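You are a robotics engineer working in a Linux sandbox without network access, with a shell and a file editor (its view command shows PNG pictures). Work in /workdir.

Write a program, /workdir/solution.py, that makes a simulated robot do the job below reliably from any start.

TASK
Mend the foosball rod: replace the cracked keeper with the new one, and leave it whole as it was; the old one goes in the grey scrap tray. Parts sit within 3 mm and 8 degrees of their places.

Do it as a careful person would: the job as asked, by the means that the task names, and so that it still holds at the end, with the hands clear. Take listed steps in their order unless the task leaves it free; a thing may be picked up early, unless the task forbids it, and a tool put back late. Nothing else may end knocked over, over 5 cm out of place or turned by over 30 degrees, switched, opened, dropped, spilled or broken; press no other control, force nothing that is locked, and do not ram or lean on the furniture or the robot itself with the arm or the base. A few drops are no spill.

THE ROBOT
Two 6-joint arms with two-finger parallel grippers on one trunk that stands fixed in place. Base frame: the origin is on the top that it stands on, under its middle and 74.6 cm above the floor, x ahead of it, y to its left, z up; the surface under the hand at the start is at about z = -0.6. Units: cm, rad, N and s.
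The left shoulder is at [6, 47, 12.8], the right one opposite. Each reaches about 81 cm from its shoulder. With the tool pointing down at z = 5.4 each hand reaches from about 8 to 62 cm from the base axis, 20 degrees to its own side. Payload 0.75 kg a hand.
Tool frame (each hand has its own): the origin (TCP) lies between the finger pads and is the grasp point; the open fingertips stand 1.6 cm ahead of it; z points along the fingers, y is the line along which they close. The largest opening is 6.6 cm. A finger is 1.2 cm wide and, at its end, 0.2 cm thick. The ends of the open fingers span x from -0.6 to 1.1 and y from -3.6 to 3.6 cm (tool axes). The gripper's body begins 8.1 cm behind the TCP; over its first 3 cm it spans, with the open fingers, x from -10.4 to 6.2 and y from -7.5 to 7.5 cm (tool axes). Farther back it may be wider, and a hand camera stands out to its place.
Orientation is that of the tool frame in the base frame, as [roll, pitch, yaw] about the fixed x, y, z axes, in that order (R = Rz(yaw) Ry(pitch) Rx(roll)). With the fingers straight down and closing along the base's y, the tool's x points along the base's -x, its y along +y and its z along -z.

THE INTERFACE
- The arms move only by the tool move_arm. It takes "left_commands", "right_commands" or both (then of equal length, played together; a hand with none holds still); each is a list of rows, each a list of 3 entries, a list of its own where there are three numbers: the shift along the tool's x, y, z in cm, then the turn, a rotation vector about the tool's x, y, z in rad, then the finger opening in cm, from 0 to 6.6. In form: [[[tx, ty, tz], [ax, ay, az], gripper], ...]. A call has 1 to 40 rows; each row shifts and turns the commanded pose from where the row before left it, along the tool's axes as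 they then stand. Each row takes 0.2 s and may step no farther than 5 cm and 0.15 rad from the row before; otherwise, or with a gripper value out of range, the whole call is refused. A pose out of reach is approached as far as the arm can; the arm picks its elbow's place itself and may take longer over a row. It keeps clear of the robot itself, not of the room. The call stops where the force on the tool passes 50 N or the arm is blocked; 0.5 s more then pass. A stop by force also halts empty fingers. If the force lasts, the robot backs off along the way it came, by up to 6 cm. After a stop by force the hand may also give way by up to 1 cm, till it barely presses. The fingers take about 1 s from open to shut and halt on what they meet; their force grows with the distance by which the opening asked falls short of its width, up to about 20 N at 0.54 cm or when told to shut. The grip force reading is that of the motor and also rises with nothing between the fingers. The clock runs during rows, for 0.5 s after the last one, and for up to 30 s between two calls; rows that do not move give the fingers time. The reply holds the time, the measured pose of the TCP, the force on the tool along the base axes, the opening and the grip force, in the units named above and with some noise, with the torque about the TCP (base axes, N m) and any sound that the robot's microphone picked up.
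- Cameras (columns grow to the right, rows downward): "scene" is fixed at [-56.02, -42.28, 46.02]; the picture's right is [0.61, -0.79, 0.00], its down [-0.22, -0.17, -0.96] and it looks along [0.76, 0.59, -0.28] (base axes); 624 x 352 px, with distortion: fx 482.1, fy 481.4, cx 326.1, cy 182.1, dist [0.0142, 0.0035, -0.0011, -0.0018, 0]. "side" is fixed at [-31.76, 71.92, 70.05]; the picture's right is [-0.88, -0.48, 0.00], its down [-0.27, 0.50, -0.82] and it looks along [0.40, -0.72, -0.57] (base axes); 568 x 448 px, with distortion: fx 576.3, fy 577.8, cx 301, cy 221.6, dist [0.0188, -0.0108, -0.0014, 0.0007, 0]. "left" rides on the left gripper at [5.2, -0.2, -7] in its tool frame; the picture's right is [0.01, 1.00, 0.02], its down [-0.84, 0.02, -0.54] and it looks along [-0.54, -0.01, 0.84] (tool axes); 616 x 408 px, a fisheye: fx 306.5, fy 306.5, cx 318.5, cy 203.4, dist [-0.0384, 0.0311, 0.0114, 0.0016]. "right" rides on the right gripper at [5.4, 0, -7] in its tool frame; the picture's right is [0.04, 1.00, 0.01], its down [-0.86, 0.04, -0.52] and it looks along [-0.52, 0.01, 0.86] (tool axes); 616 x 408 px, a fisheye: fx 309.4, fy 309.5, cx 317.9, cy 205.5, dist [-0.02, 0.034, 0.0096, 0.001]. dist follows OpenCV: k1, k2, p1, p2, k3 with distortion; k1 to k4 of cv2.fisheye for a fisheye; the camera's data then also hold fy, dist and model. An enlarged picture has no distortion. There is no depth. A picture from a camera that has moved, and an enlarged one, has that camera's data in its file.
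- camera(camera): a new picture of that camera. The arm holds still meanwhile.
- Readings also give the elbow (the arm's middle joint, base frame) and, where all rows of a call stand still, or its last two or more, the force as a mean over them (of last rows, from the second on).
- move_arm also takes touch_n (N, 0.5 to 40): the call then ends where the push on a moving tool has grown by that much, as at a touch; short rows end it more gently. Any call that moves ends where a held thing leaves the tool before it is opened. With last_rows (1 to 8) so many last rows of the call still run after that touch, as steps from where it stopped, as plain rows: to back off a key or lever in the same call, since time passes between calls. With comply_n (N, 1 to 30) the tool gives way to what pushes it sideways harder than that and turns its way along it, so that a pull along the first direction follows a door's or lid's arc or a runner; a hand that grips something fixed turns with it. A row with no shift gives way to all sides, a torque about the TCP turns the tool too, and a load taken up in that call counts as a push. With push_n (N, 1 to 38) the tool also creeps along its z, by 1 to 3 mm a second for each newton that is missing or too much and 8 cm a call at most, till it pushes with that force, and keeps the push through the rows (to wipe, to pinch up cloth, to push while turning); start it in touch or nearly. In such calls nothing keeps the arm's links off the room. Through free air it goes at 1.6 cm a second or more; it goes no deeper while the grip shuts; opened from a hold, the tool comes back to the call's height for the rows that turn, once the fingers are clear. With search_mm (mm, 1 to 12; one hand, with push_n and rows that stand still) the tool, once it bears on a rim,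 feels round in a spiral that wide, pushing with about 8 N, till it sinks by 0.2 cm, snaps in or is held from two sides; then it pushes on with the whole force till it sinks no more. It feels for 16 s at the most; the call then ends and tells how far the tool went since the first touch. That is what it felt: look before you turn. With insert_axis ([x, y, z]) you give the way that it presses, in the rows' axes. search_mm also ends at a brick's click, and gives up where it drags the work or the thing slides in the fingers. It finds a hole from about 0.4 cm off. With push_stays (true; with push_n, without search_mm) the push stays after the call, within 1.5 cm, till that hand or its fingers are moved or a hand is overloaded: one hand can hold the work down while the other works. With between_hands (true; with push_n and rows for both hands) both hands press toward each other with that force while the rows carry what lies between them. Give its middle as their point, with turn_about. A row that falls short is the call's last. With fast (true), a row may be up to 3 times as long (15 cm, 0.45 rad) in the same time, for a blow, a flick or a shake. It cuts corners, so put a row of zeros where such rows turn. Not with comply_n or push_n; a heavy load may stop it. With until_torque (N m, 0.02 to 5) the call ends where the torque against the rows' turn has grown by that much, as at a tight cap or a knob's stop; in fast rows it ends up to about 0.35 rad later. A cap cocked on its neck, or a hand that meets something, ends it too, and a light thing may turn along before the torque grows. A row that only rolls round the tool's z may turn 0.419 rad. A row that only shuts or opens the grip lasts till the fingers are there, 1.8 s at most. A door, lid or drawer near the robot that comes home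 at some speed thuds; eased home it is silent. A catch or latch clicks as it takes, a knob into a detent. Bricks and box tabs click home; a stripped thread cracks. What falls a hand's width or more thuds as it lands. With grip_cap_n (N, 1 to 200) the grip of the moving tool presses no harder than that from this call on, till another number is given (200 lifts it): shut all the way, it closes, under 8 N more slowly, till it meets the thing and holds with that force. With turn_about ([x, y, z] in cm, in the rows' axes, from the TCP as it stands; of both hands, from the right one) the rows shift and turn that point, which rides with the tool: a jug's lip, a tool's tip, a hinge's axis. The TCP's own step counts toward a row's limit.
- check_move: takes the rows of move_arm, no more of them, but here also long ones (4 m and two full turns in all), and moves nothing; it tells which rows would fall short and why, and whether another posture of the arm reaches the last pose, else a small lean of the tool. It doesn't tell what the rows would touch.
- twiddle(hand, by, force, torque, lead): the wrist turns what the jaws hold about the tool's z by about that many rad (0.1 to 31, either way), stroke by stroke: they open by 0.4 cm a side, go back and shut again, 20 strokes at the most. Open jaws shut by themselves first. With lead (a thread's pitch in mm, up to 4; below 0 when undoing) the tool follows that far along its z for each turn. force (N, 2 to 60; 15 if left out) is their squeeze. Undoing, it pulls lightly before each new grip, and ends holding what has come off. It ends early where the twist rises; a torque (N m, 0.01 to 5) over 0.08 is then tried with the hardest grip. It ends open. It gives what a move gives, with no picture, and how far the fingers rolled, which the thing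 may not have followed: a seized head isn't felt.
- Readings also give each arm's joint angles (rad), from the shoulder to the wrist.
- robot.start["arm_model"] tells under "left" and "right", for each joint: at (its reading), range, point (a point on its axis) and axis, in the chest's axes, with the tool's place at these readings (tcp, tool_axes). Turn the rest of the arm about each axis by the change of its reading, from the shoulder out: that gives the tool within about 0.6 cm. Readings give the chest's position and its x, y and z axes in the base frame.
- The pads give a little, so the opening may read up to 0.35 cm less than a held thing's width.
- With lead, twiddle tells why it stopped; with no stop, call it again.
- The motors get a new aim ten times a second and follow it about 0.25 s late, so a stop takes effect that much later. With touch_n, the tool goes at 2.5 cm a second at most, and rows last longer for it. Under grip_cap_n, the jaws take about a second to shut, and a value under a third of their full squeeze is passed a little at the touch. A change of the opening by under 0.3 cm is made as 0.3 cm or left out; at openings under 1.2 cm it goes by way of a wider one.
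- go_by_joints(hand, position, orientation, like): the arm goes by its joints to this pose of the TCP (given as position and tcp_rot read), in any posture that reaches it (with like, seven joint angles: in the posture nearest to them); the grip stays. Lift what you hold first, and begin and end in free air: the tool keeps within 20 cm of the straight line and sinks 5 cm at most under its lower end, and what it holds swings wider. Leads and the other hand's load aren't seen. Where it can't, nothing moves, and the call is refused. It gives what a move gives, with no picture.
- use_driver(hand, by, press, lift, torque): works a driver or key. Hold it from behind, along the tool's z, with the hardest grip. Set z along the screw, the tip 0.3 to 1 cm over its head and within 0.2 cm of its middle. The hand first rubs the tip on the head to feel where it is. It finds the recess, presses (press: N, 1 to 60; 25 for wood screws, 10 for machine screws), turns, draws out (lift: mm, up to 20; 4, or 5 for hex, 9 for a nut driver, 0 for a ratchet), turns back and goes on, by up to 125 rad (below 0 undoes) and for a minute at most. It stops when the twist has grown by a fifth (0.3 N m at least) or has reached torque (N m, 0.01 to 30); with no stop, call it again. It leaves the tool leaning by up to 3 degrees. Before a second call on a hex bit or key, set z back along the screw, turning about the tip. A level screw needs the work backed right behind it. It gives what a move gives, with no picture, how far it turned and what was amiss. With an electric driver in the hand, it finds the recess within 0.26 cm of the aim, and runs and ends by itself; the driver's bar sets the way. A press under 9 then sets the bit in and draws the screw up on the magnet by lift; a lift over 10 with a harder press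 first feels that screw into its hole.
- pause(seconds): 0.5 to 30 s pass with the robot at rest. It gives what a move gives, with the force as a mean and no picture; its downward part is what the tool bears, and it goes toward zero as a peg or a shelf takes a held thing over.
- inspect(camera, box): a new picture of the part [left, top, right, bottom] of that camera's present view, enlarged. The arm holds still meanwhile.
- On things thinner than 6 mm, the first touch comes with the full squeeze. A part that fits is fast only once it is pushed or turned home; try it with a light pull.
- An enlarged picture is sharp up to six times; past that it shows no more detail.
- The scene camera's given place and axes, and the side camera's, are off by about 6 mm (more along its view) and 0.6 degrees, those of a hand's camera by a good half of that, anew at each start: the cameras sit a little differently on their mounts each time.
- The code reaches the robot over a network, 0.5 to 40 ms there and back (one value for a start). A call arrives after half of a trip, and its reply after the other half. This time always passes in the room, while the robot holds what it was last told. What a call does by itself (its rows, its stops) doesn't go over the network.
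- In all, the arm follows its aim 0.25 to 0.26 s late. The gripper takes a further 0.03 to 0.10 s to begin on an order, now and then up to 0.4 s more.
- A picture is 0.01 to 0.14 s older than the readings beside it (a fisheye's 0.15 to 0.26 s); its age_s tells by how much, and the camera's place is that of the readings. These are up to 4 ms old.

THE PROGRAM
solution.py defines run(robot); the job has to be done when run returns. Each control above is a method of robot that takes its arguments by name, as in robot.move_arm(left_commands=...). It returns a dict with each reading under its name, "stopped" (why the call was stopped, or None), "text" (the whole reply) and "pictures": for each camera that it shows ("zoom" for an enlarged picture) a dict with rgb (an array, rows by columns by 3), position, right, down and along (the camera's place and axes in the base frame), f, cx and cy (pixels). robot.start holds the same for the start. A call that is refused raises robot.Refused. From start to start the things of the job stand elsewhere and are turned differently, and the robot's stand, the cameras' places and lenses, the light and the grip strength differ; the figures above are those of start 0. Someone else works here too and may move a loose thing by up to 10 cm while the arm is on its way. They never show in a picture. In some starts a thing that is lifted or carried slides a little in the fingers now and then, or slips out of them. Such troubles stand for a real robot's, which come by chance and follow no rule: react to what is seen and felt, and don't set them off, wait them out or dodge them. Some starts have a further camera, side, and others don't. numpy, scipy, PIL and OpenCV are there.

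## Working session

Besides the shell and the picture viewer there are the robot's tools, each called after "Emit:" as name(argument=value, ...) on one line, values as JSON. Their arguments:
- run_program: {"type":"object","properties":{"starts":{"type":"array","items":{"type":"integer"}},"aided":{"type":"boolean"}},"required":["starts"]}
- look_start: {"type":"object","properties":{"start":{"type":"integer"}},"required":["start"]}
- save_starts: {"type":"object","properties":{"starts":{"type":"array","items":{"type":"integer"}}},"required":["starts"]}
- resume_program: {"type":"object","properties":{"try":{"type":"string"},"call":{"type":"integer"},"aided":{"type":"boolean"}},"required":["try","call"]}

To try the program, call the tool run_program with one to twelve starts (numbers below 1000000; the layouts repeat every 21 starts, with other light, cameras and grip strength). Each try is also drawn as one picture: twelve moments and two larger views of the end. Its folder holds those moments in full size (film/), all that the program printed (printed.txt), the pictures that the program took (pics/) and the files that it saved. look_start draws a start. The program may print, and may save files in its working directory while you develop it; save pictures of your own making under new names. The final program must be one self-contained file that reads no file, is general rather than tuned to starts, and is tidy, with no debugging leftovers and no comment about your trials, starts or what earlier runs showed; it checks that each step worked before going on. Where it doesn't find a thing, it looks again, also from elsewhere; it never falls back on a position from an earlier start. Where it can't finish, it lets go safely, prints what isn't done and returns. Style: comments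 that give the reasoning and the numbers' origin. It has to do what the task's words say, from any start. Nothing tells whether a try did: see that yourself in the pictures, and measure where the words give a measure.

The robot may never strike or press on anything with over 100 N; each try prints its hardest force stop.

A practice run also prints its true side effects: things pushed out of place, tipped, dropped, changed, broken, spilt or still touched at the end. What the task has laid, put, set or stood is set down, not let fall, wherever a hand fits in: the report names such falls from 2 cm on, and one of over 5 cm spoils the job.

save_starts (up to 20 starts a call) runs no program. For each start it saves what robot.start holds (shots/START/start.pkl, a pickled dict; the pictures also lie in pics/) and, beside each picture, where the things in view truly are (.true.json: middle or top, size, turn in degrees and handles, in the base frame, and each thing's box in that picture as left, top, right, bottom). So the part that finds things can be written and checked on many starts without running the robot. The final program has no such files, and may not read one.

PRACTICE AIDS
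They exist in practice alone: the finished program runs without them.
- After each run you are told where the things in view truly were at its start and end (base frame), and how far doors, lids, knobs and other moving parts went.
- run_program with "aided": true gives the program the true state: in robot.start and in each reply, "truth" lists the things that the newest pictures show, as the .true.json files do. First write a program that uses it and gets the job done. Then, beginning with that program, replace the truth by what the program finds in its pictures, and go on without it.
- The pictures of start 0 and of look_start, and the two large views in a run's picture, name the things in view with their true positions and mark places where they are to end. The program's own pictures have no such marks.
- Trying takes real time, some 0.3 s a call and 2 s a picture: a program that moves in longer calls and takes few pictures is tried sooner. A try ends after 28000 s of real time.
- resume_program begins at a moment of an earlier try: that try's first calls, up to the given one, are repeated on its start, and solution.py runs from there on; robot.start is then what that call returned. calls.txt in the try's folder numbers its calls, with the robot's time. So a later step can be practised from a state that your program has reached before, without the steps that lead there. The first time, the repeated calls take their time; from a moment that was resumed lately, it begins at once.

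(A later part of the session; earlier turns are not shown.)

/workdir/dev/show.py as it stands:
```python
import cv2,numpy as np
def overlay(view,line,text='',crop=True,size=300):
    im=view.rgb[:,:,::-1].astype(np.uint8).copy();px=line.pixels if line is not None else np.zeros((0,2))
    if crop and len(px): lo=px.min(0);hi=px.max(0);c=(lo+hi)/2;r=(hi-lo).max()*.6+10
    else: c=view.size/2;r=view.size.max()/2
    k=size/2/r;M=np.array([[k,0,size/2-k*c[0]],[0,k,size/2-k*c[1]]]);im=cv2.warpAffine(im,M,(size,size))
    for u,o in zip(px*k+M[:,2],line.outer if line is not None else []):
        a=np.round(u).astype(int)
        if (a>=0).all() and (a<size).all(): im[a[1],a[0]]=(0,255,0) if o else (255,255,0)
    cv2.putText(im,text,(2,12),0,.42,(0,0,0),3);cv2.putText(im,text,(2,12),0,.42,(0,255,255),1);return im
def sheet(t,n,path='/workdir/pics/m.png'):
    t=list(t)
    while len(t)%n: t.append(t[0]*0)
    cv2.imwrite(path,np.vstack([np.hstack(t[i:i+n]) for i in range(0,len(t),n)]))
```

```bash
cd /workdir && ls && wc -l src/*.py && cat src/g_job.py
```

```text
dev
old
pics
runs
shots
solution.py
src
start0
tools
  179 src/a_geom.py
  139 src/b_things.py
  179 src/c_world.py
  235 src/d_vision.py
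  278 src/e_arm.py
  152 src/f_eyes.py
  662 src/g_job.py
 1824 total
# ---------------------------------------------------------------------------
# The job. The right hand, on the bumper's side, does all that goes along the
# rod; the left one draws the pin and keeps it until it is wanted again.
# ---------------------------------------------------------------------------

# Where the hands wait and look (x, y, z and heading in the base frame): high and to
# the side, with the camera, which leans 32 degrees, turned to the table's middle.
LOOKOUTS = {"left": [(22, 32, 24, 58), (6, 28, 24, 100), (18, 12, 24, 0), (14, 8, 24, 120)],
            "right": [(16, -26, 24, -80), (14, -12, 24, -150), (18, -14, 24, 20),
                      (8, -24, 24, -150)]}
TITLES = {"old": "cracked keeper", "new": "new keeper", "pin": "lock pin", "bumper": "bumper",
          "tray": "scrap tray"}
TRAYS = [tray_shape(*sizes) for sizes in itertools.product((1.02, 0.98, 1.06, 0.94), repeat=2)]
# Forces as read, in N: the stated 20 to pull and 28 to press, with the joints'
# friction on top, yet under the robot's own stop at 50.
PULL, PRESS = 38, 43
PADS = (0.2, 0, 0.6)  # the point between the pads' middles, in tool axes
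HOVER = 4.0  # over the tray's floor; its walls stand 3.2 cm above that


class Job:
    def __init__(self, robot):
        self.world = World(robot.start)
        self.world.put("stand", None, shift(9.5 * Z), spread(0, 0))
        for name, part in PARTS.items():
            self.world.put(name, "stand", part.seat, spread(0.04, 0.02))
        for name in "tray", "leaflet":
            self.world.put(name, "stand", pose(), spread(0, 0))
        self.eyes = Eyes(robot, self.world)
        self.left, self.right = self.arms = [Arm(robot, self.world, hand) for hand in HANDS]
        self.pressed = {"pin", "bumper"}  # the parts that have been pushed home

    # How things stand

    def at(self, name):
        return self.world.place(name, "stand")

    def known(self, name):
        return bool(self.world.frames[name].shape)

    def held(self, name):
        return name in (self.left.held, self.right.held)

    def misfit(self, name):
        """How a part lies from its seat, in the seat's axes: x is the way off."""
        misses = offset(PARTS[name].seat, self.at(name) @ PARTS[name].alike)
        return misses[length(misses[:, 3:]).argmin()]

    def mounted(self, name, depth=0.0):
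        """Whether a part is on the rod, or in it, at least so deep."""
        miss = self.misfit(name)
        return (self.known(name) and -1 < miss[0] < PARTS[name].stroke - depth
                and length(miss[1:3]) < 0.7)

    def seated(self, name):
        """Pushed home and within two thirds of the 3 mm and 8 degrees asked for;
        the last third is left for the error of measuring. Round parts may be spun."""
        miss = self.misfit(name)
        return (name in self.pressed and self.known(name) and not self.held(name)
                and length(miss[:3]) < 0.2 and length(miss[3 if name == "new" else 4:]) < 5.3 * DEG)

    def off(self, name):
        return self.known(name) and not self.mounted(name)

    def aside(self, name):
        return self.off(name) and not self.held(name)

    def scrapped(self, name):
        if self.held(name) or not (self.known(name) and self.known("tray")):
            return False
        corners = apply(self.world.place(name, "tray"), PARTS[name].shape.corners)
        # The tray is measured to within 1 cm, and a keeper on its side stands above the rim.
        return (np.abs(corners) < self.world.frames["tray"].shape.corners.max(0) + (1, 1, 2)).all()

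    def stowed(self, name):
        """Whether a keeper lies in the tray, or at least stands safely on the table."""
        return self.scrapped(name) or self.aside(name) and self.at(name)[2, 2] > 0.99

    # Finding things

    def cameras(self, arm):
        return [arm.hand] + self.world.fixed

    def retire(self, arm, number=0):
        x, y, z, heading = LOOKOUTS[arm.hand][number]
        goal = inv(self.world.place("stand")) @ shift((x, y, z)) @ spin(heading * DEG * Z)
        if length(offset(arm.tool, goal @ spin(np.pi * X))) > 3:
            arm.travel(goal @ spin(np.pi * X))

    def viewpoints(self, first):
        """Cameras to search with: as they stand, and then free hands from other places."""
        yield from first
        for number, arm in itertools.product(range(4), self.arms):
            if not arm.held:
                self.retire(arm, number)
                arm.grip(6.6)
                yield from self.cameras(arm) if number == 0 else [arm.hand]
                self.retire(arm)

    def survey(self):
        """Finds the rod, and calibrates all cameras and both arms on it."""
        world, eyes = self.world, self.eyes
        for arm in self.arms:
            self.retire(arm)
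            eyes.use(eyes.view(arm.hand), [arm.hand])  # the fingers tell how the camera sits
        for name in eyes.landmarks[1:]:
            world.frames[name].shape = PARTS[name].shape
        rests = shift(9.5 * Z) @ turns(Z, range(-140, -39, 5))  # it lies across, bumper to the right
        if not any(eyes.find(eyes.landmarks, camera, rests, [STAND])
                   for camera in self.viewpoints(world.fixed)):
            raise Setback("the rod is not to be seen")
        for camera in world.fixed:
            eyes.use(eyes.view(camera, eyes.around("stand", 2)), eyes.landmarks)
            close = np.vstack([eyes.around("old", 1), eyes.around("bumper", 1)])
            eyes.use(eyes.view(camera, close), eyes.landmarks)
        for hand in HANDS:
            eyes.use(eyes.view(hand), eyes.landmarks)
        self.find("new", world.fixed + ["right"])
        eyes.look("new", world.fixed)
        # The leaflet stands behind the work. All beyond its nearest corner is kept free,
        # or all that the work doesn't need if it isn't recognised.
        foot = max(8, self.at("new")[1, 3] + 2.5)
        if eyes.find(["leaflet"], "scene", resting(0, pose(), range(-30, 31, 3)), [LEAFLET]):
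            foot = max(foot, apply(self.at("leaflet"), LEAFLET.corners)[:, 1].min() - 2)
        world.put("leaflet", "stand", shift((0, foot, TABLE)) @ LEAN, spread(0, 0),
                  Shape([block((-30, 30), (0, 20), (3, 30))]))
        self.find("tray", ["left"] + world.fixed)

    def find(self, name, cameras):
        """Seeks a loose thing all over the table."""
        if name == "tray":
            rests, shapes = resting(0, pose(), range(0, 180, 8)), TRAYS
        else:
            rests, shapes = np.concatenate(PARTS[name].rests), [PARTS[name].shape]
        if not any(self.eyes.find([name], camera, rests, shapes)
                   for camera in self.viewpoints(cameras)):
            raise Setback(f"the {TITLES[name]} is not to be seen")

    def stayed(self, name, cameras):
        """Measures a loose thing again, since someone may move it. True if it is
        still in its place, False if not, None if that is hidden."""
        before = self.at(name)
        self.world.loosen(name, spread((0.3, 0.3, 0.02), (0.005, 0.005, 0.06)))
        return self.eyes.look(name, cameras) and bool(length(offset(before, self.at(name))) < 1.5)

    def remeasure(self, name, doubt, cameras):
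        """Looks for a part close to where it was, and failing that farther round."""
        for share in 0.1, 0.7:
            self.world.loosen(name, share * doubt)
            seen = self.eyes.look(name, cameras)
            if seen:
                break
        return seen

    def locate(self, name, cameras):
        if not (self.known(name) and self.stayed(name, cameras)):
            self.find(name, cameras)

    # Holding things

    def width(self, name, grasp):
        """A part's width between the pads."""
        solid = min(PARTS[name].shape.solids, key=lambda solid: solid.distance(apply(grasp, PADS)))
        return np.ptp(apply(inv(grasp), solid.corners)[:, 1])

    def check_hold(self, arm, cameras):
        """Measures how the part sits in the fingers now, since it may slide and
        swing there. True if it was seen."""
        if arm.gap < 1.2:  # the thinnest part, the pin's head, reads 1.6
            raise Setback(f"the {TITLES[arm.held]} slipped out of the fingers")
        return self.remeasure(arm.held, spread((1, 0.15, 1), (0.1, 0.5, 0.1)), cameras)

    def carry(self, arm, goal):
        """Brings the held part to a pose through free air."""
        self.check_hold(arm, [arm.hand])
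        for _ in range(3):
            arm.travel(goal @ self.world.place(arm.hand, arm.held))
            if not self.check_hold(arm, self.cameras(arm)):
                break
            miss = offset(goal, self.at(arm.held))
            if length(miss[:3]) < 1.5 and length(miss[3:]) < 0.15:
                return
        raise Setback(f"the {TITLES[arm.held]} isn't where the hand should have it")

    def lift(self, arm):
        arm.line(shift(3 * Z) @ arm.tool, 0.8)

    def take(self, arm, name, grasp):
        """Closes the hand on a part, in this pose relative to it. The hand comes
        closer in stages, and goes on only while it sees the part in its place."""
        world, width, loose = self.world, self.width(name, grasp), not self.mounted(name)
        play = np.outer((0.6, 0.15), np.abs(PARTS[name].seat[:3, 0])).ravel()  # along its guide
        arm.grip(min(width + 1.6, 6.6))
        arm.travel(self.at(name) @ grasp @ shift(-7 * Z))
        for back in 7, 3.5, 0, 0:
            cameras = self.cameras(arm) if back == 7 else [arm.hand]
            seen = self.stayed(name, cameras) if loose else self.remeasure(name, play, [arm.hand])
            if loose and not seen:
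                arm.line(arm.tool @ shift((back - 7) * Z))
                self.find(name, self.cameras(arm))
            if not seen and (back or loose):
                raise Setback(f"the {TITLES[name]} doesn't show where it was")
            if back == 3.5 and loose and name == "bumper" and self.eyes.turn_bumper(arm.hand):
                raise Setback("the bumper lies the other way round")
            if back == 7 and name != "new" and not self.mounted("new") and self.known("new"):
                if self.stayed("new", cameras) is False:
                    raise Setback("the new keeper has moved, and may be in the way")
            arm.settle(self.at(name) @ grasp @ shift(-back * Z), 0.18 + back / 20)
        arm.grip(0)
        if name in self.eyes.landmarks:
            self.eyes.landmarks.remove(name)
        arm.held = name
        self.pressed.discard(name)
        world.attach(name, arm.hand)
        world.loosen(name, spread(0.1, 0.03))
        if not width - 0.5 < arm.gap < width + 0.3:  # the pads give by up to 0.35 cm
            self.let_go(arm)
            raise Setback(f"the fingers missed the {TITLES[name]}")
        self.check_hold(arm, [arm.hand])

    def let_go(self, arm):
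        """Opens, backs off along the fingers, and looks where the part stayed. One
        that was on the rod may be anywhere between the fingers' place and its seat."""
        name, arm.held = arm.held, None
        self.world.attach(name, "stand")
        places, miss = [self.at(name)], self.misfit(name)
        if length(miss[1:3]) < 1 and miss[0] < PARTS[name].stroke + 4:
            places += [PARTS[name].seat @ shift(x * X) for x in np.arange(0, miss[0], 1.5)]
        arm.grip(min(max(arm.gap, 2) + 1.5, 6.6))
        arm.line(arm.tool @ shift(-7 * Z), 0.8)
        for place, doubt in [(places[0], 0.25)] + [(place, 0.65) for place in places]:
            self.world.put(name, "stand", place, spread(doubt, doubt / 4), PARTS[name].shape)
            if self.eyes.look(name, self.cameras(arm)):
                return
        self.world.frames[name].shape = None

    def seat_merits(self, arm, name, grasps, ignore=(), stroke=np.inf):
        """The least merit of the hand's poses along a part's stroke, or along this much
        of it: for each grasp, level or raised, and each way round that the part can sit."""
        part, ignore = PARTS[name], [name, *ignore]
        stations = np.linspace(0, part.stroke + part.run_up, 3 + int(part.stroke / 2.5))
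        stations = stations.clip(max=stroke)
        places = part.seat @ shift(np.outer(stations, X)) @ part.alike[None, :, None]
        if name == "pin":
            outer = stations[:, None, None] > part.stroke / 2
            places = np.vstack([places, np.where(outer, RAISED @ places, places)])
        merits = np.array([np.minimum(
            arm.merit(places @ grasp, ignore, self.width(name, grasp) + 1,
                      (name, inv(grasp))).min(2),
            2 * arm.merit(places[0, :, 0] @ grasp @ shift(-7 * Z), ignore, 4))  # the way out
            for grasp in grasps])
        if name == "pin":
            # The robot keeps the hand off the post by itself, and the run-up can be cut
            # short, so a small lack of room only counts against a grasp, as raising does.
            level, merits = merits[:, 0], 0.1 + merits / 16
            merits[:, 0] = np.maximum(merits[:, 0], level)
        return merits

    def reachable(self, arm, name, grasps, ignore=()):
        """Those grasps that will do for a part where it is now, the best first."""
        widths = np.array([self.width(name, grasp) for grasp in grasps]).round(1)
        merits = np.zeros(len(grasps))
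        for width in set(widths):
            merits[widths == width] = arm.merit(
                self.at(name) @ grasps[widths == width, None] @ shift(np.outer((0, -3, -7), Z)),
                [name, *ignore], width + 1.6).min(1)
        # A hold away from the part's middle, or from the pads', is a last resort.
        merits /= np.interp(length(apply(grasps, PADS)[:, 0]), (0.35, 0.5), (1, 3))
        order = np.argsort(-merits)[:min((merits > 0.02).sum(), 40)]
        return grasps[order], merits[order]

    def best_grasp(self, arm, name, ignore=(), laying=True, stroke=np.inf):
        """The grasp that best suits a part's place and all that is to be done with
        it, and its merit."""
        along_rod = name != "old" or self.mounted(name)
        grasps, *merits = self.reachable(
            arm, name, PARTS[name].grasps if along_rod else PARTS[name].holds, ignore)
        if not len(grasps):
            return None, -1
        if along_rod:
            merits.append(self.seat_merits(arm, name, grasps, ignore, stroke).max((1, 2)))
        if name == "old" and laying:  # once it is off the rod, it could also be taken anew
            merits.append([max(self.plan_laying(arm, name, grasp)[0], 0.1 * along_rod)
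                           for grasp in grasps])
        least = np.min(merits, 0)
        best = (least * (1 + 0.2 * np.mean(merits, 0).clip(0))).argmax()
        return grasps[best], least[best]
< truncated lines 306-384 >
...ntinue
            if self.stayed(other, self.cameras(self.right)) is False:
                self.find(other, self.cameras(self.right))
            merit = max(self.best_grasp(arm, name, (), False)[1], 0)
            if merit < 0.4 and merit < 0.7 * self.best_grasp(arm, name, [other], False)[1]:
                self.shift_aside(self.right, other)
                self.retire(self.right)

    def take_mounted(self, arm, name, stroke=np.inf):
        grasp, merit = self.best_grasp(arm, name, stroke=stroke)
        if merit < 0:
            raise Setback(f"the {TITLES[name]} can't be taken where it is")
        self.take(arm, name, grasp)

    def take_off(self, arm, name):
        """Draws a part off the rod, or the pin out of it, and keeps it in the hand."""
        part, way = PARTS[name], PARTS[name].seat[:3, 0]
        self.make_room(arm, name)
        self.take_mounted(arm, name)
        if name == "pin":
            self.eyes.landmarks = ["stand"]  # without it the keeper is free to slide and swing
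            if self.seat_merits(arm, name, [inv(part.seat) @ arm.tool])[0, :, 0].argmax():
                arm.slide(way, part.stroke / 2 - self.misfit(name)[0], PULL)
                self.check_hold(arm, [arm.hand])
                if not self.mounted(name, part.bite):
                    arm.line(RAISED @ arm.tool)
                    way = RAISED[:3, :3] @ way
        for limit in PULL, 15:  # a second, light pull makes up for what the fingers slid
            arm.slide(way, part.stroke + 0.5 - self.misfit(name)[0], limit)
            self.check_hold(arm, self.cameras(arm))
            if not self.mounted(name, -0.2):
                return self.lift(arm)
        raise Setback(f"the {TITLES[name]} didn't come off")

    def put_by(self, arm, name):
        if not arm.held:
            self.make_room(arm, name)
        places = self.free_places(arm, name)  # while the hand's camera still sees the table
        if not arm.held:
            self.take_off(arm, name)
        self.park(arm, places)

    # Putting it together

    def fetch(self, arm, name):
        """Picks a part up, after moving and turning it if no grasp suits otherwise."""
        self.retire(arm)
        self.locate(name, self.cameras(arm))
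        self.make_room(arm, name)
        grasp, merit = self.best_grasp(arm, name)
        if merit < 0.05:
            near = len(self.reachable(arm, name, PARTS[name].holds)[0])
            self.shift_aside(arm if near else self.right, name)
            raise Setback(f"the {TITLES[name]} had to be moved first")
        self.take(arm, name, grasp)
        self.lift(arm)

    def thread(self, arm, name):
        """Lines the held part up in front of its stroke, and slides it in till it bites."""
        part = PARTS[name]
        merits = self.seat_merits(arm, name, [self.world.place(arm.hand, name)])[0]
        if merits.max() < -0.4:  # the hand's outline is generous by that much
            self.park(arm, self.free_places(arm, name))
            raise Setback(f"the {TITLES[name]} needs a better grip")
        raised, side = np.unravel_index(merits.argmax(), merits.shape)
        level = part.seat @ shift(part.stroke * X)
        mouth = RAISED @ level if raised else level
        way, mouth = mouth[:3, 0], mouth @ part.alike[side]
        self.carry(arm, shift(part.run_up * way + 3 * Z) @ mouth)
        for attempt in range(4):
            # The tapers catch 2 mm of error. After two misses the aim is varied by 1.5.
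            aim = shift(np.cross(way, RANDOM.normal(0, 0.15 * (attempt > 1), 3))) @ mouth
            # Steps all in one direction, each corrected by a look: no joint has to
            # turn round through its slack just before the mouth.
            for gap in np.arange(part.run_up, -0.4, -0.3):
                for _ in range(3 if gap > 0.2 else 1):
                    arm.line(shift(gap * way) @ aim @ self.world.place(arm.hand, name))
                    self.check_hold(arm, self.cameras(arm) if 0.2 < gap < 0.4 else [arm.hand])
                    if length(offset(aim, self.at(name))[1:3]) < 0.15 + gap / 6:
                        break
            if raised:  # it is levelled as soon as the hole holds its tip
                arm.slide(-way, self.misfit(name)[0] - part.stroke + 1, 14)
                self.check_hold(arm, [arm.hand])
                arm.line(part.seat @ shift(self.misfit(name)[0] * X) @ part.alike[side]
                         @ self.world.place(arm.hand, name))
            # Till it is seen to have entered, the push stays too light to shift it in the fingers.
            for limit in 20, 34:
                self.press(arm, name, self.misfit(name)[0] - part.stroke + part.bite + 0.2, limit)
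                self.check_hold(arm, [arm.hand])
                if self.mounted(name, part.bite):
                    return
                if not self.mounted(name, 0.7):
                    break
            arm.slide(way, part.stroke + 0.5 - self.misfit(name)[0], 22)
            self.check_hold(arm, self.cameras(arm))
        raise Setback(f"the {TITLES[name]} doesn't go in")

    def press(self, arm, name, distance, limit=PRESS):
        """Pushes a part toward its seat, and listens for it to snap in."""
        arm.slide(-PARTS[name].seat[:3, 0], distance, limit, "snap")
        if "snap" in arm.heard:
            self.pressed.add(name)

    def press_with_tips(self, arm, name):
        """Presses on the end of the pin or the bumper with shut fingers, which can't
        slip. False if there is no room for that."""
        part, way = PARTS[name], PARTS[name].seat[:3, 0]
        tips = shift((part.shape.corners[:, 0].max() + 0.9) * X)  # their edge stays 3 mm off
        poses = grasps(tips @ turns(X, range(0, 360, 20)), 1.2)
        merits = arm.merit(self.at(name) @ poses[:, None] @ shift(np.outer((0, -4), Z)), (), 0)
        if merits.min(1).max() < 0.02:
            return False
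        best = poses[(merits.min(1).clip(max=0.5) * (1.5 - poses[:, 0, 2])).argmax()]
        arm.travel(self.at(name) @ best @ shift(-4 * Z))
        self.eyes.look(name, [arm.hand])
        arm.grip(0)
        arm.settle(self.at(name) @ best, 0.15)
        self.press(arm, name, self.misfit(name)[0] + 1)
        arm.line(arm.tool @ shift(-5 * Z))
        arm.grip(4)
        self.world.put(name, "stand", part.seat @ spin(self.misfit(name)[3] * X),
                       spread(0.1 + 0.4 * np.abs(way), 0.05), part.shape)
        if self.eyes.look(name, self.cameras(arm)):
            self.pressed.add(name)  # with the full force; whether it is home is now seen
        return True

    def put_on(self, arm, name):
        if arm.held or not self.mounted(name):
            if not arm.held:
                self.fetch(arm, name)
            self.thread(arm, name)
        elif name == "new" or not self.press_with_tips(arm, name):
            self.take_mounted(arm, name, self.misfit(name)[0])
        if arm.held:
            if name == "new":  # it only rests against the collar
                self.press(arm, name, self.misfit(name)[0] + 0.3, 28)
                self.pressed.add(name)
            elif name not in self.pressed:
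                self.press(arm, name, self.misfit(name)[0] + 0.4)
            self.check_hold(arm, [arm.hand])
            self.let_go(arm)
        if not self.seated(name):
            raise Setback(f"the {TITLES[name]} isn't home")
        if name not in self.eyes.landmarks:
            self.eyes.landmarks.append(name)

    # Clearing up

    def plan_laying(self, arm, name, grasp):
        """How best to lay a keeper in the tray. The hand can't tilt far enough to hold
        it level there, so its foot is set down first and it swings down in the fingers.
        Returns the merit, and the keeper's and the tool's poses during that swing."""
        tray, by_faces = self.at("tray"), abs(grasp[1, 1]) > 0.7
        tray = shift((*tray[:2, 3], TABLE)) @ spin(np.arctan2(tray[1, 0], tray[0, 0]) * Z)
        # The floor is 0.4 cm thick, and the keeper's middle lies 2.1 cm below its bore.
        flat = (shift((2.1, 0, 0.4 + (1.8 if by_faces else 1.4))) @ spin(90 * DEG * Y)
                @ spin((0 if by_faces else 90) * DEG * Z))
        foot, plans = np.array([-6.55, 0, 0.9]), []
        # Askew by 24 degrees it still fits; that and a lean get the forearm past the post.
        for turn, askew, lean, alike, swing in itertools.product(
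                (0, 180), range(-24, 25, 12), range(-20, 21, 10), PARTS[name].alike,
                range(0, 61, 12)):
            # The foot's upper edge, 2.4 cm high, leans toward the wall as the keeper rises.
            # It lands two thirds of that farther in, which leaves the head just room, and
            # stays there, since sliding it would drag the tray.
            landing = foot + (1.6 * np.sin(swing * DEG), 0, 2 * abs(lean) * DEG)
            arc = (tray @ spin((turn + askew) * DEG * Z) @ shift(landing) @ spin(lean * DEG * X)
                   @ turns(Y, np.linspace(-swing, 0, 13)) @ shift(-foot) @ flat @ alike)
            pads = apply(arc @ grasp, PADS)[:, 0]
            plans.append((1 - 0.005 * (swing + abs(askew) + abs(lean)), arc,
                          shift(pads - pads[0]) @ arc[0] @ grasp))
        ease, arcs, tools = map(np.array, zip(*plans))
        stations = shift(np.outer((HOVER, 0, 0), Z)) @ tools[:, [0, 0, -1]]
        merits = arm.merit(stations, [name], self.width(name, grasp) + 1.2)
        merits = ease * merits.min(1).clip(max=0.9)
        return merits.max(), arcs[merits.argmax()], tools[merits.argmax()]

    def scrap(self, arm, name):
        self.locate("tray", self.cameras(self.left))
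        if self.scrapped(name):
            return
        if not arm.held:
            self.fetch(arm, name)
        for _ in range(4):
            merit, arc, tools = self.plan_laying(arm, name, self.world.place(arm.hand, name))
            if merit < 0:
                self.park(arm, self.free_places(arm, name))
                raise Setback(f"the {TITLES[name]} needs a better grip")
            miss = offset(shift(HOVER * Z) @ arc[0], self.at(name))
            if length(miss[:3]) < 2 and length(miss[3:]) < 0.3:
                break
            self.carry(arm, shift(HOVER * Z) @ arc[0])
            self.locate("tray", [*HANDS] + self.world.fixed)
        else:
            raise Setback("the tray doesn't stay in its place")
        arm.settle(shift((HOVER - 0.5) * Z) @ tools[0], 0.5)
        arm.settle(tools[0], 0.5)
        arm.play(arm.posture(tools, arm.angles))
        reached = np.abs(tools[:, 2, 3] - arm.tool[2, 3]).argmin()
        self.world.frames[name].local = inv(tools[reached]) @ arc[reached]
        self.set_down(arm, tools[-1, 2, 3])

    def check(self):
        """With the hands clear, measures every part afresh against the stand."""
        for arm in self.arms:
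            self.retire(arm)
        self.eyes.landmarks = ["stand"]
        for name in filter(self.known, PARTS):
            if self.remeasure(name, spread(1, 0.3), [*HANDS] + self.world.fixed) is False:
                self.world.frames[name].shape = None
        self.locate("tray", ["left"] + self.world.fixed)

    # When something goes wrong

    def recover(self, arm):
        """Takes a hand out of the work. What is on the rod or has slipped is let go."""
        arm.relax()
        if arm.held and (arm.gap < 1.2 or self.mounted(arm.held, PARTS[arm.held].bite)):
            self.let_go(arm)
        elif arm.held and self.mounted(arm.held):
            arm.slide(PARTS[arm.held].seat[:3, 0], PARTS[arm.held].bite + 0.3, PULL)
        elif not arm.held and arm.tool[2, 3] < 6:
            arm.line(arm.tool @ shift(-6 * Z))
        # Perhaps a picture has misled the arm's calibration, so it is trusted less.
        self.world.loosen(arm.hand + " arm", spread(0.006, 0.01))
        if not arm.held:
            self.retire(arm)

    def attempt(self, action, *arguments):
        try:
            action(*arguments)
            return True
        except (Setback, self.eyes.robot.Refused) as trouble:
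            print(f"Setback: {trouble}.")
            return False

    def unload(self, arm):
        """Frees a hand that has no further use for what it holds."""
        def park():
            self.park(arm, self.free_places(arm, arm.held))
        for _ in range(2):
            if arm.held and not self.attempt(park):
                self.attempt(self.recover, arm)
        if arm.held:
            self.attempt(arm.slide, -Z, arm.tool[2, 3] - TABLE, 9)
            self.attempt(self.let_go, arm)

    def achieve(self, aim, action, arm, name):
        """Tries one step, with the other hand out of the way, until its aim is met.
        A part that has got lost is sought first."""
        def step():
            self.retire(self.left if arm is self.right else self.right)
            if not self.known(name):
                self.find(name, self.cameras(arm))
            if not aim(name):
                action(arm, name)
        for _ in range(7):
            if not aim(name) and not self.attempt(step):
                self.attempt(self.recover, arm)
        return aim(name)

    def mend(self):
        left, right = self.arms
        if not (any(self.attempt(self.survey) for _ in range(3))
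                and self.achieve(self.aside, self.put_by, right, "bumper")):
            return
        # Only if the post keeps the left hand from the pin does the right one take it.
        helper = max(self.arms, key=lambda arm: min(self.best_grasp(arm, "pin", ["new"])[1], 0.06))
        drawn, draw = (self.off, self.take_off) if helper is left else (self.aside, self.put_by)
        if not (self.achieve(drawn, draw, helper, "pin")
                and self.achieve(self.off, self.take_off, right, "old")):
            return
        # If the right hand can't get to the tray, the left one does it when it is free.
        self.achieve(self.stowed, self.scrap, right, "old")
        self.unload(right)
        for _ in range(2):  # what the check finds amiss gets a second round
            whole = all(self.achieve(self.seated, self.put_on, arm, name)  # in the leaflet's order
                        for arm, name in ((right, "new"), (helper, "pin"), (right, "bumper")))
            self.unload(left)
            self.unload(right)
            self.achieve(self.scrapped, self.scrap, left, "old")
            if not whole or self.attempt(self.check) and not self.undone():
                return

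    def undone(self):
        return ([] if self.scrapped("old") else ["the cracked keeper isn't in the scrap tray"]) + [
            f"the {TITLES[name]} isn't home on the rod"
            for name in ("new", "pin", "bumper") if not self.seated(name)]


def run(robot):
    job = Job(robot)
    job.mend()
    for arm in job.arms:
        job.unload(arm)
        job.attempt(job.retire, arm)
    print(f"Not done: {'; '.join(job.undone())}." if job.undone() else "The rod is mended.")
```

```bash
cd /workdir && cat dev/inject.py && cat tools/scen.py && cat tools/build.py && cat dev/hook.py
```

```text
# ---- fault injection: the scenario is chosen by the layout ----
_S=_pk.load(open('/workdir/dev/scen.pkl','rb'));_run2=run
def run(robot):
    k=min(_S,key=lambda k:length(np.array(k)-np.r_[robot.start['left_position'],robot.start['right_position']]));print('SCENARIO',_S[k])
    for s in _S[k]: globals()['_sc_'+s[0]](*s[1:])
    _run2(robot)
def _wrap(cls,n,fn):
    f=getattr(cls,n);setattr(cls,n,lambda s,*a,**k:fn(f,s,*a,**k))
def _sc_noside():
    def g(f,s,start): f(s,start);s.fixed=['scene']
    _wrap(World,'__init__',g)
def _sc_move(name,dx,dy):
    """the belief is shifted, as if the thing had been moved the other way"""
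    c=[0]
    def once(s):
        if not c[0]: c[0]=1;fr=s.world.frames[name];fr.local=shift((dx,dy,0))@fr.local@spin(0.3*Z);print('MOVED',name)
    def g(f,s,arm,n,*a):
        if n==name: once(s)
        return f(s,arm,n,*a)
    def h(f,s,arm,*a):
        if name=='tray' and arm.held: once(s)
        return f(s,arm,*a)
    _wrap(Job,'take',g);_wrap(Job,'plan_laying',h)
def _sc_nolay():
    _wrap(Job,'plan_laying',lambda f,s,arm,*a:(-1,None,None) if arm is s.right else f(s,arm,*a))
def _sc_drop(name,nth,share):
    """opens the fingers for a moment in the nth travel with this part"""
    c=[0]
    def g(f,s,path):
        if s.held==name and _tb.extract_stack()[-3].name=='travel':
            c[0]+=1
            if c[0]==nth:
                i=max(int(len(path)*share),1);f(s,path[:i]);s.grip(s.gap+1);s.grip(0);print('DROPPED',name,s.tool[:3,3].round());return f(s,path[i:]) if len(path)>i else True
        return f(s,path)
    _wrap(Arm,'play',g)
def _sc_flip(when):
    c=[0]
    def g(f,s,arm,n,*a):
        if n=='bumper' and not c[0]: c[0]=1;fr=s.world.frames[n];s.world.put(n,fr.parent,fr.local@spin(np.pi*Z),spread(.15,.03),BUMPER);print('FLIPPED')
        return f(s,arm,n,*a)
    _wrap(Job,when,g)
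def _sc_rightpin():
    def g(f,s,arm,n,*a,**k):
        r=f(s,arm,n,*a,**k)
        if n=='pin' and a==(['new'],): print('MERIT',arm.hand,round(r[1],2));return r[0],(r[1] if arm is s.right else 0)
        return r
    _wrap(Job,'best_grasp',g)
# scen.py "{start:[(scenario,args...)]}"
import sys,pickle,glob
S={}
for n,v in eval(sys.argv[1]).items():
    s=pickle.load(open(f'/workdir/shots/{n}/start.pkl','rb'));S[tuple(s['left_position'])+tuple(s['right_position'])]=v
pickle.dump(S,open('/workdir/dev/scen.pkl','wb'))
import glob,sys
def source(): return '\n\n\n'.join(open(f).read().strip('\n') for f in sorted(glob.glob('/workdir/src/[a-z]_*.py')))+'\n'
if __name__=='__main__':
    s=source();open('/workdir/dev/sol.py','w').write(s)
    if len(sys.argv)>1:
        if sys.argv[1]!='final': s+=''.join('\n\n'+open(f'/workdir/dev/{a}.py').read() for a in sys.argv[1:])
        open('/workdir/solution.py','w').write(s)
# ---- development hooks ----
import sys as _sys,pickle as _pk,time as _time,traceback as _tb
_sys.path.insert(0,'/workdir/dev')
from show import overlay as _overlay
np.set_printoptions(precision=2,suppress=True,linewidth=220)
_L=open('log.txt','w');_T=[];_N=[0];_G={};_R=[]
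def LOG(*a): print(*a,file=_L,flush=True)
_match=match
def match(world,view,names):
    f=_match(world,view,names)
    if f:
        t=f"#{len(_T)} {view.eye[:2]} "+' '.join(f'{k}{v*100:.0f}' for k,v in f.shares.items())+f' c{f.colour*100:.0f}'
        d=offset(world.place(names[0],view.eye),world.between(view.eye,names[0],f.change)[0])
        LOG('      ',t,'n',f.line.outer.sum(),'d',d[:3],(d[3:]/DEG).round(1),'s',round(world.doubt(names[0],view.eye)[:3].max(),2))
        _T.append(cv2.imencode('.jpg',_overlay(view,f.line,t),[1,92])[1])
    return f
def _stack(): return '>'.join(f.name for f in _tb.extract_stack()[:-2] if f.filename==_stack.__code__.co_filename and f.name not in('run','send','play','<lambda>','<genexpr>','<listcomp>','attempt','mend','achieve','g','view','look','line','bear'))
class _Robot:
    def __init__(s,r): s.r=r;s.start=r.start;s.Refused=r.Refused
    def __getattr__(s,k):
        def call(**a):
            _N[0]+=1;o=getattr(s.r,k)(**a)
            _R.append((k,a,{**o,'pictures':{c:{x:y for x,y in p.items() if x!='rgb'} for c,p in o['pictures'].items()}}))
            if k=='move_arm':
                h='left' if 'left_commands' in a else 'right';w=_G.get('w');q=np.array(o[h+'_joint angles'])[JOINTS]
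                T=inv(w.place('stand'))@w.chains[h].tool(w.chains[h].solve(read_tool(o,h),q)+w.offsets[h]);F=np.array(o.get(h+'_mean force',o[h+'_wrist_force']))@w.place('stand')[:3,:3]
                x=[l for l in o['text'].split('\n') if not l.startswith(('left_','right_','clock','chest','left joints','right joints','stops so'))]
                LOG(_N[0],f"t{o['clock']:.0f}",h[0],_stack(),len(a[h+'_commands']),'p',T[:3,3],'F',F.round(0),'g',o[h+'_finger_gap'],o[h+'_grip_force'],*x)
            elif k=='inspect':
                _G['truth']={t['name']:t for t in o.get('truth',[]) if 'centre' in t}
                LOG(_N[0],'pic',a['camera'],_stack())
            return o
        return call
_init=World.__init__
def _i(s,start): _init(s,start);_G['w']=s
World.__init__=_i
_print=print
def print(*a,**k):
    _print(*a,**k)
    if not k: LOG('!!',_N[0],*a)
for _n in ('check_hold','let_go','stayed','find'):
    def _w(f,_n=_n):
        def g(s,a,*k):
            n=a if isinstance(a,str) else a.held
            try: return f(s,a,*k)
            finally:
                w=s.world;p=w.frames[n].parent
                LOG('   =>',_n,n,(s.misfit(n) if n in PARTS else offset(pose(),s.at(n)))/np.repeat([1,DEG],3),*(('hand',w.place(n,p)[:3,3],'x',w.place(n,p)[:3,0]) if p in HANDS else ()))
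        return g
    setattr(Job,_n,_w(getattr(Job,_n)))
_run=run
def run(robot):
    t=_time.process_time()
    try: _run(_Robot(robot))
    finally:
        _pk.dump(_T,open('tiles.pkl','wb'));_pk.dump((robot.start,_R),open('replies.pkl','wb'));LOG('cpu',_time.process_time()-t)
```

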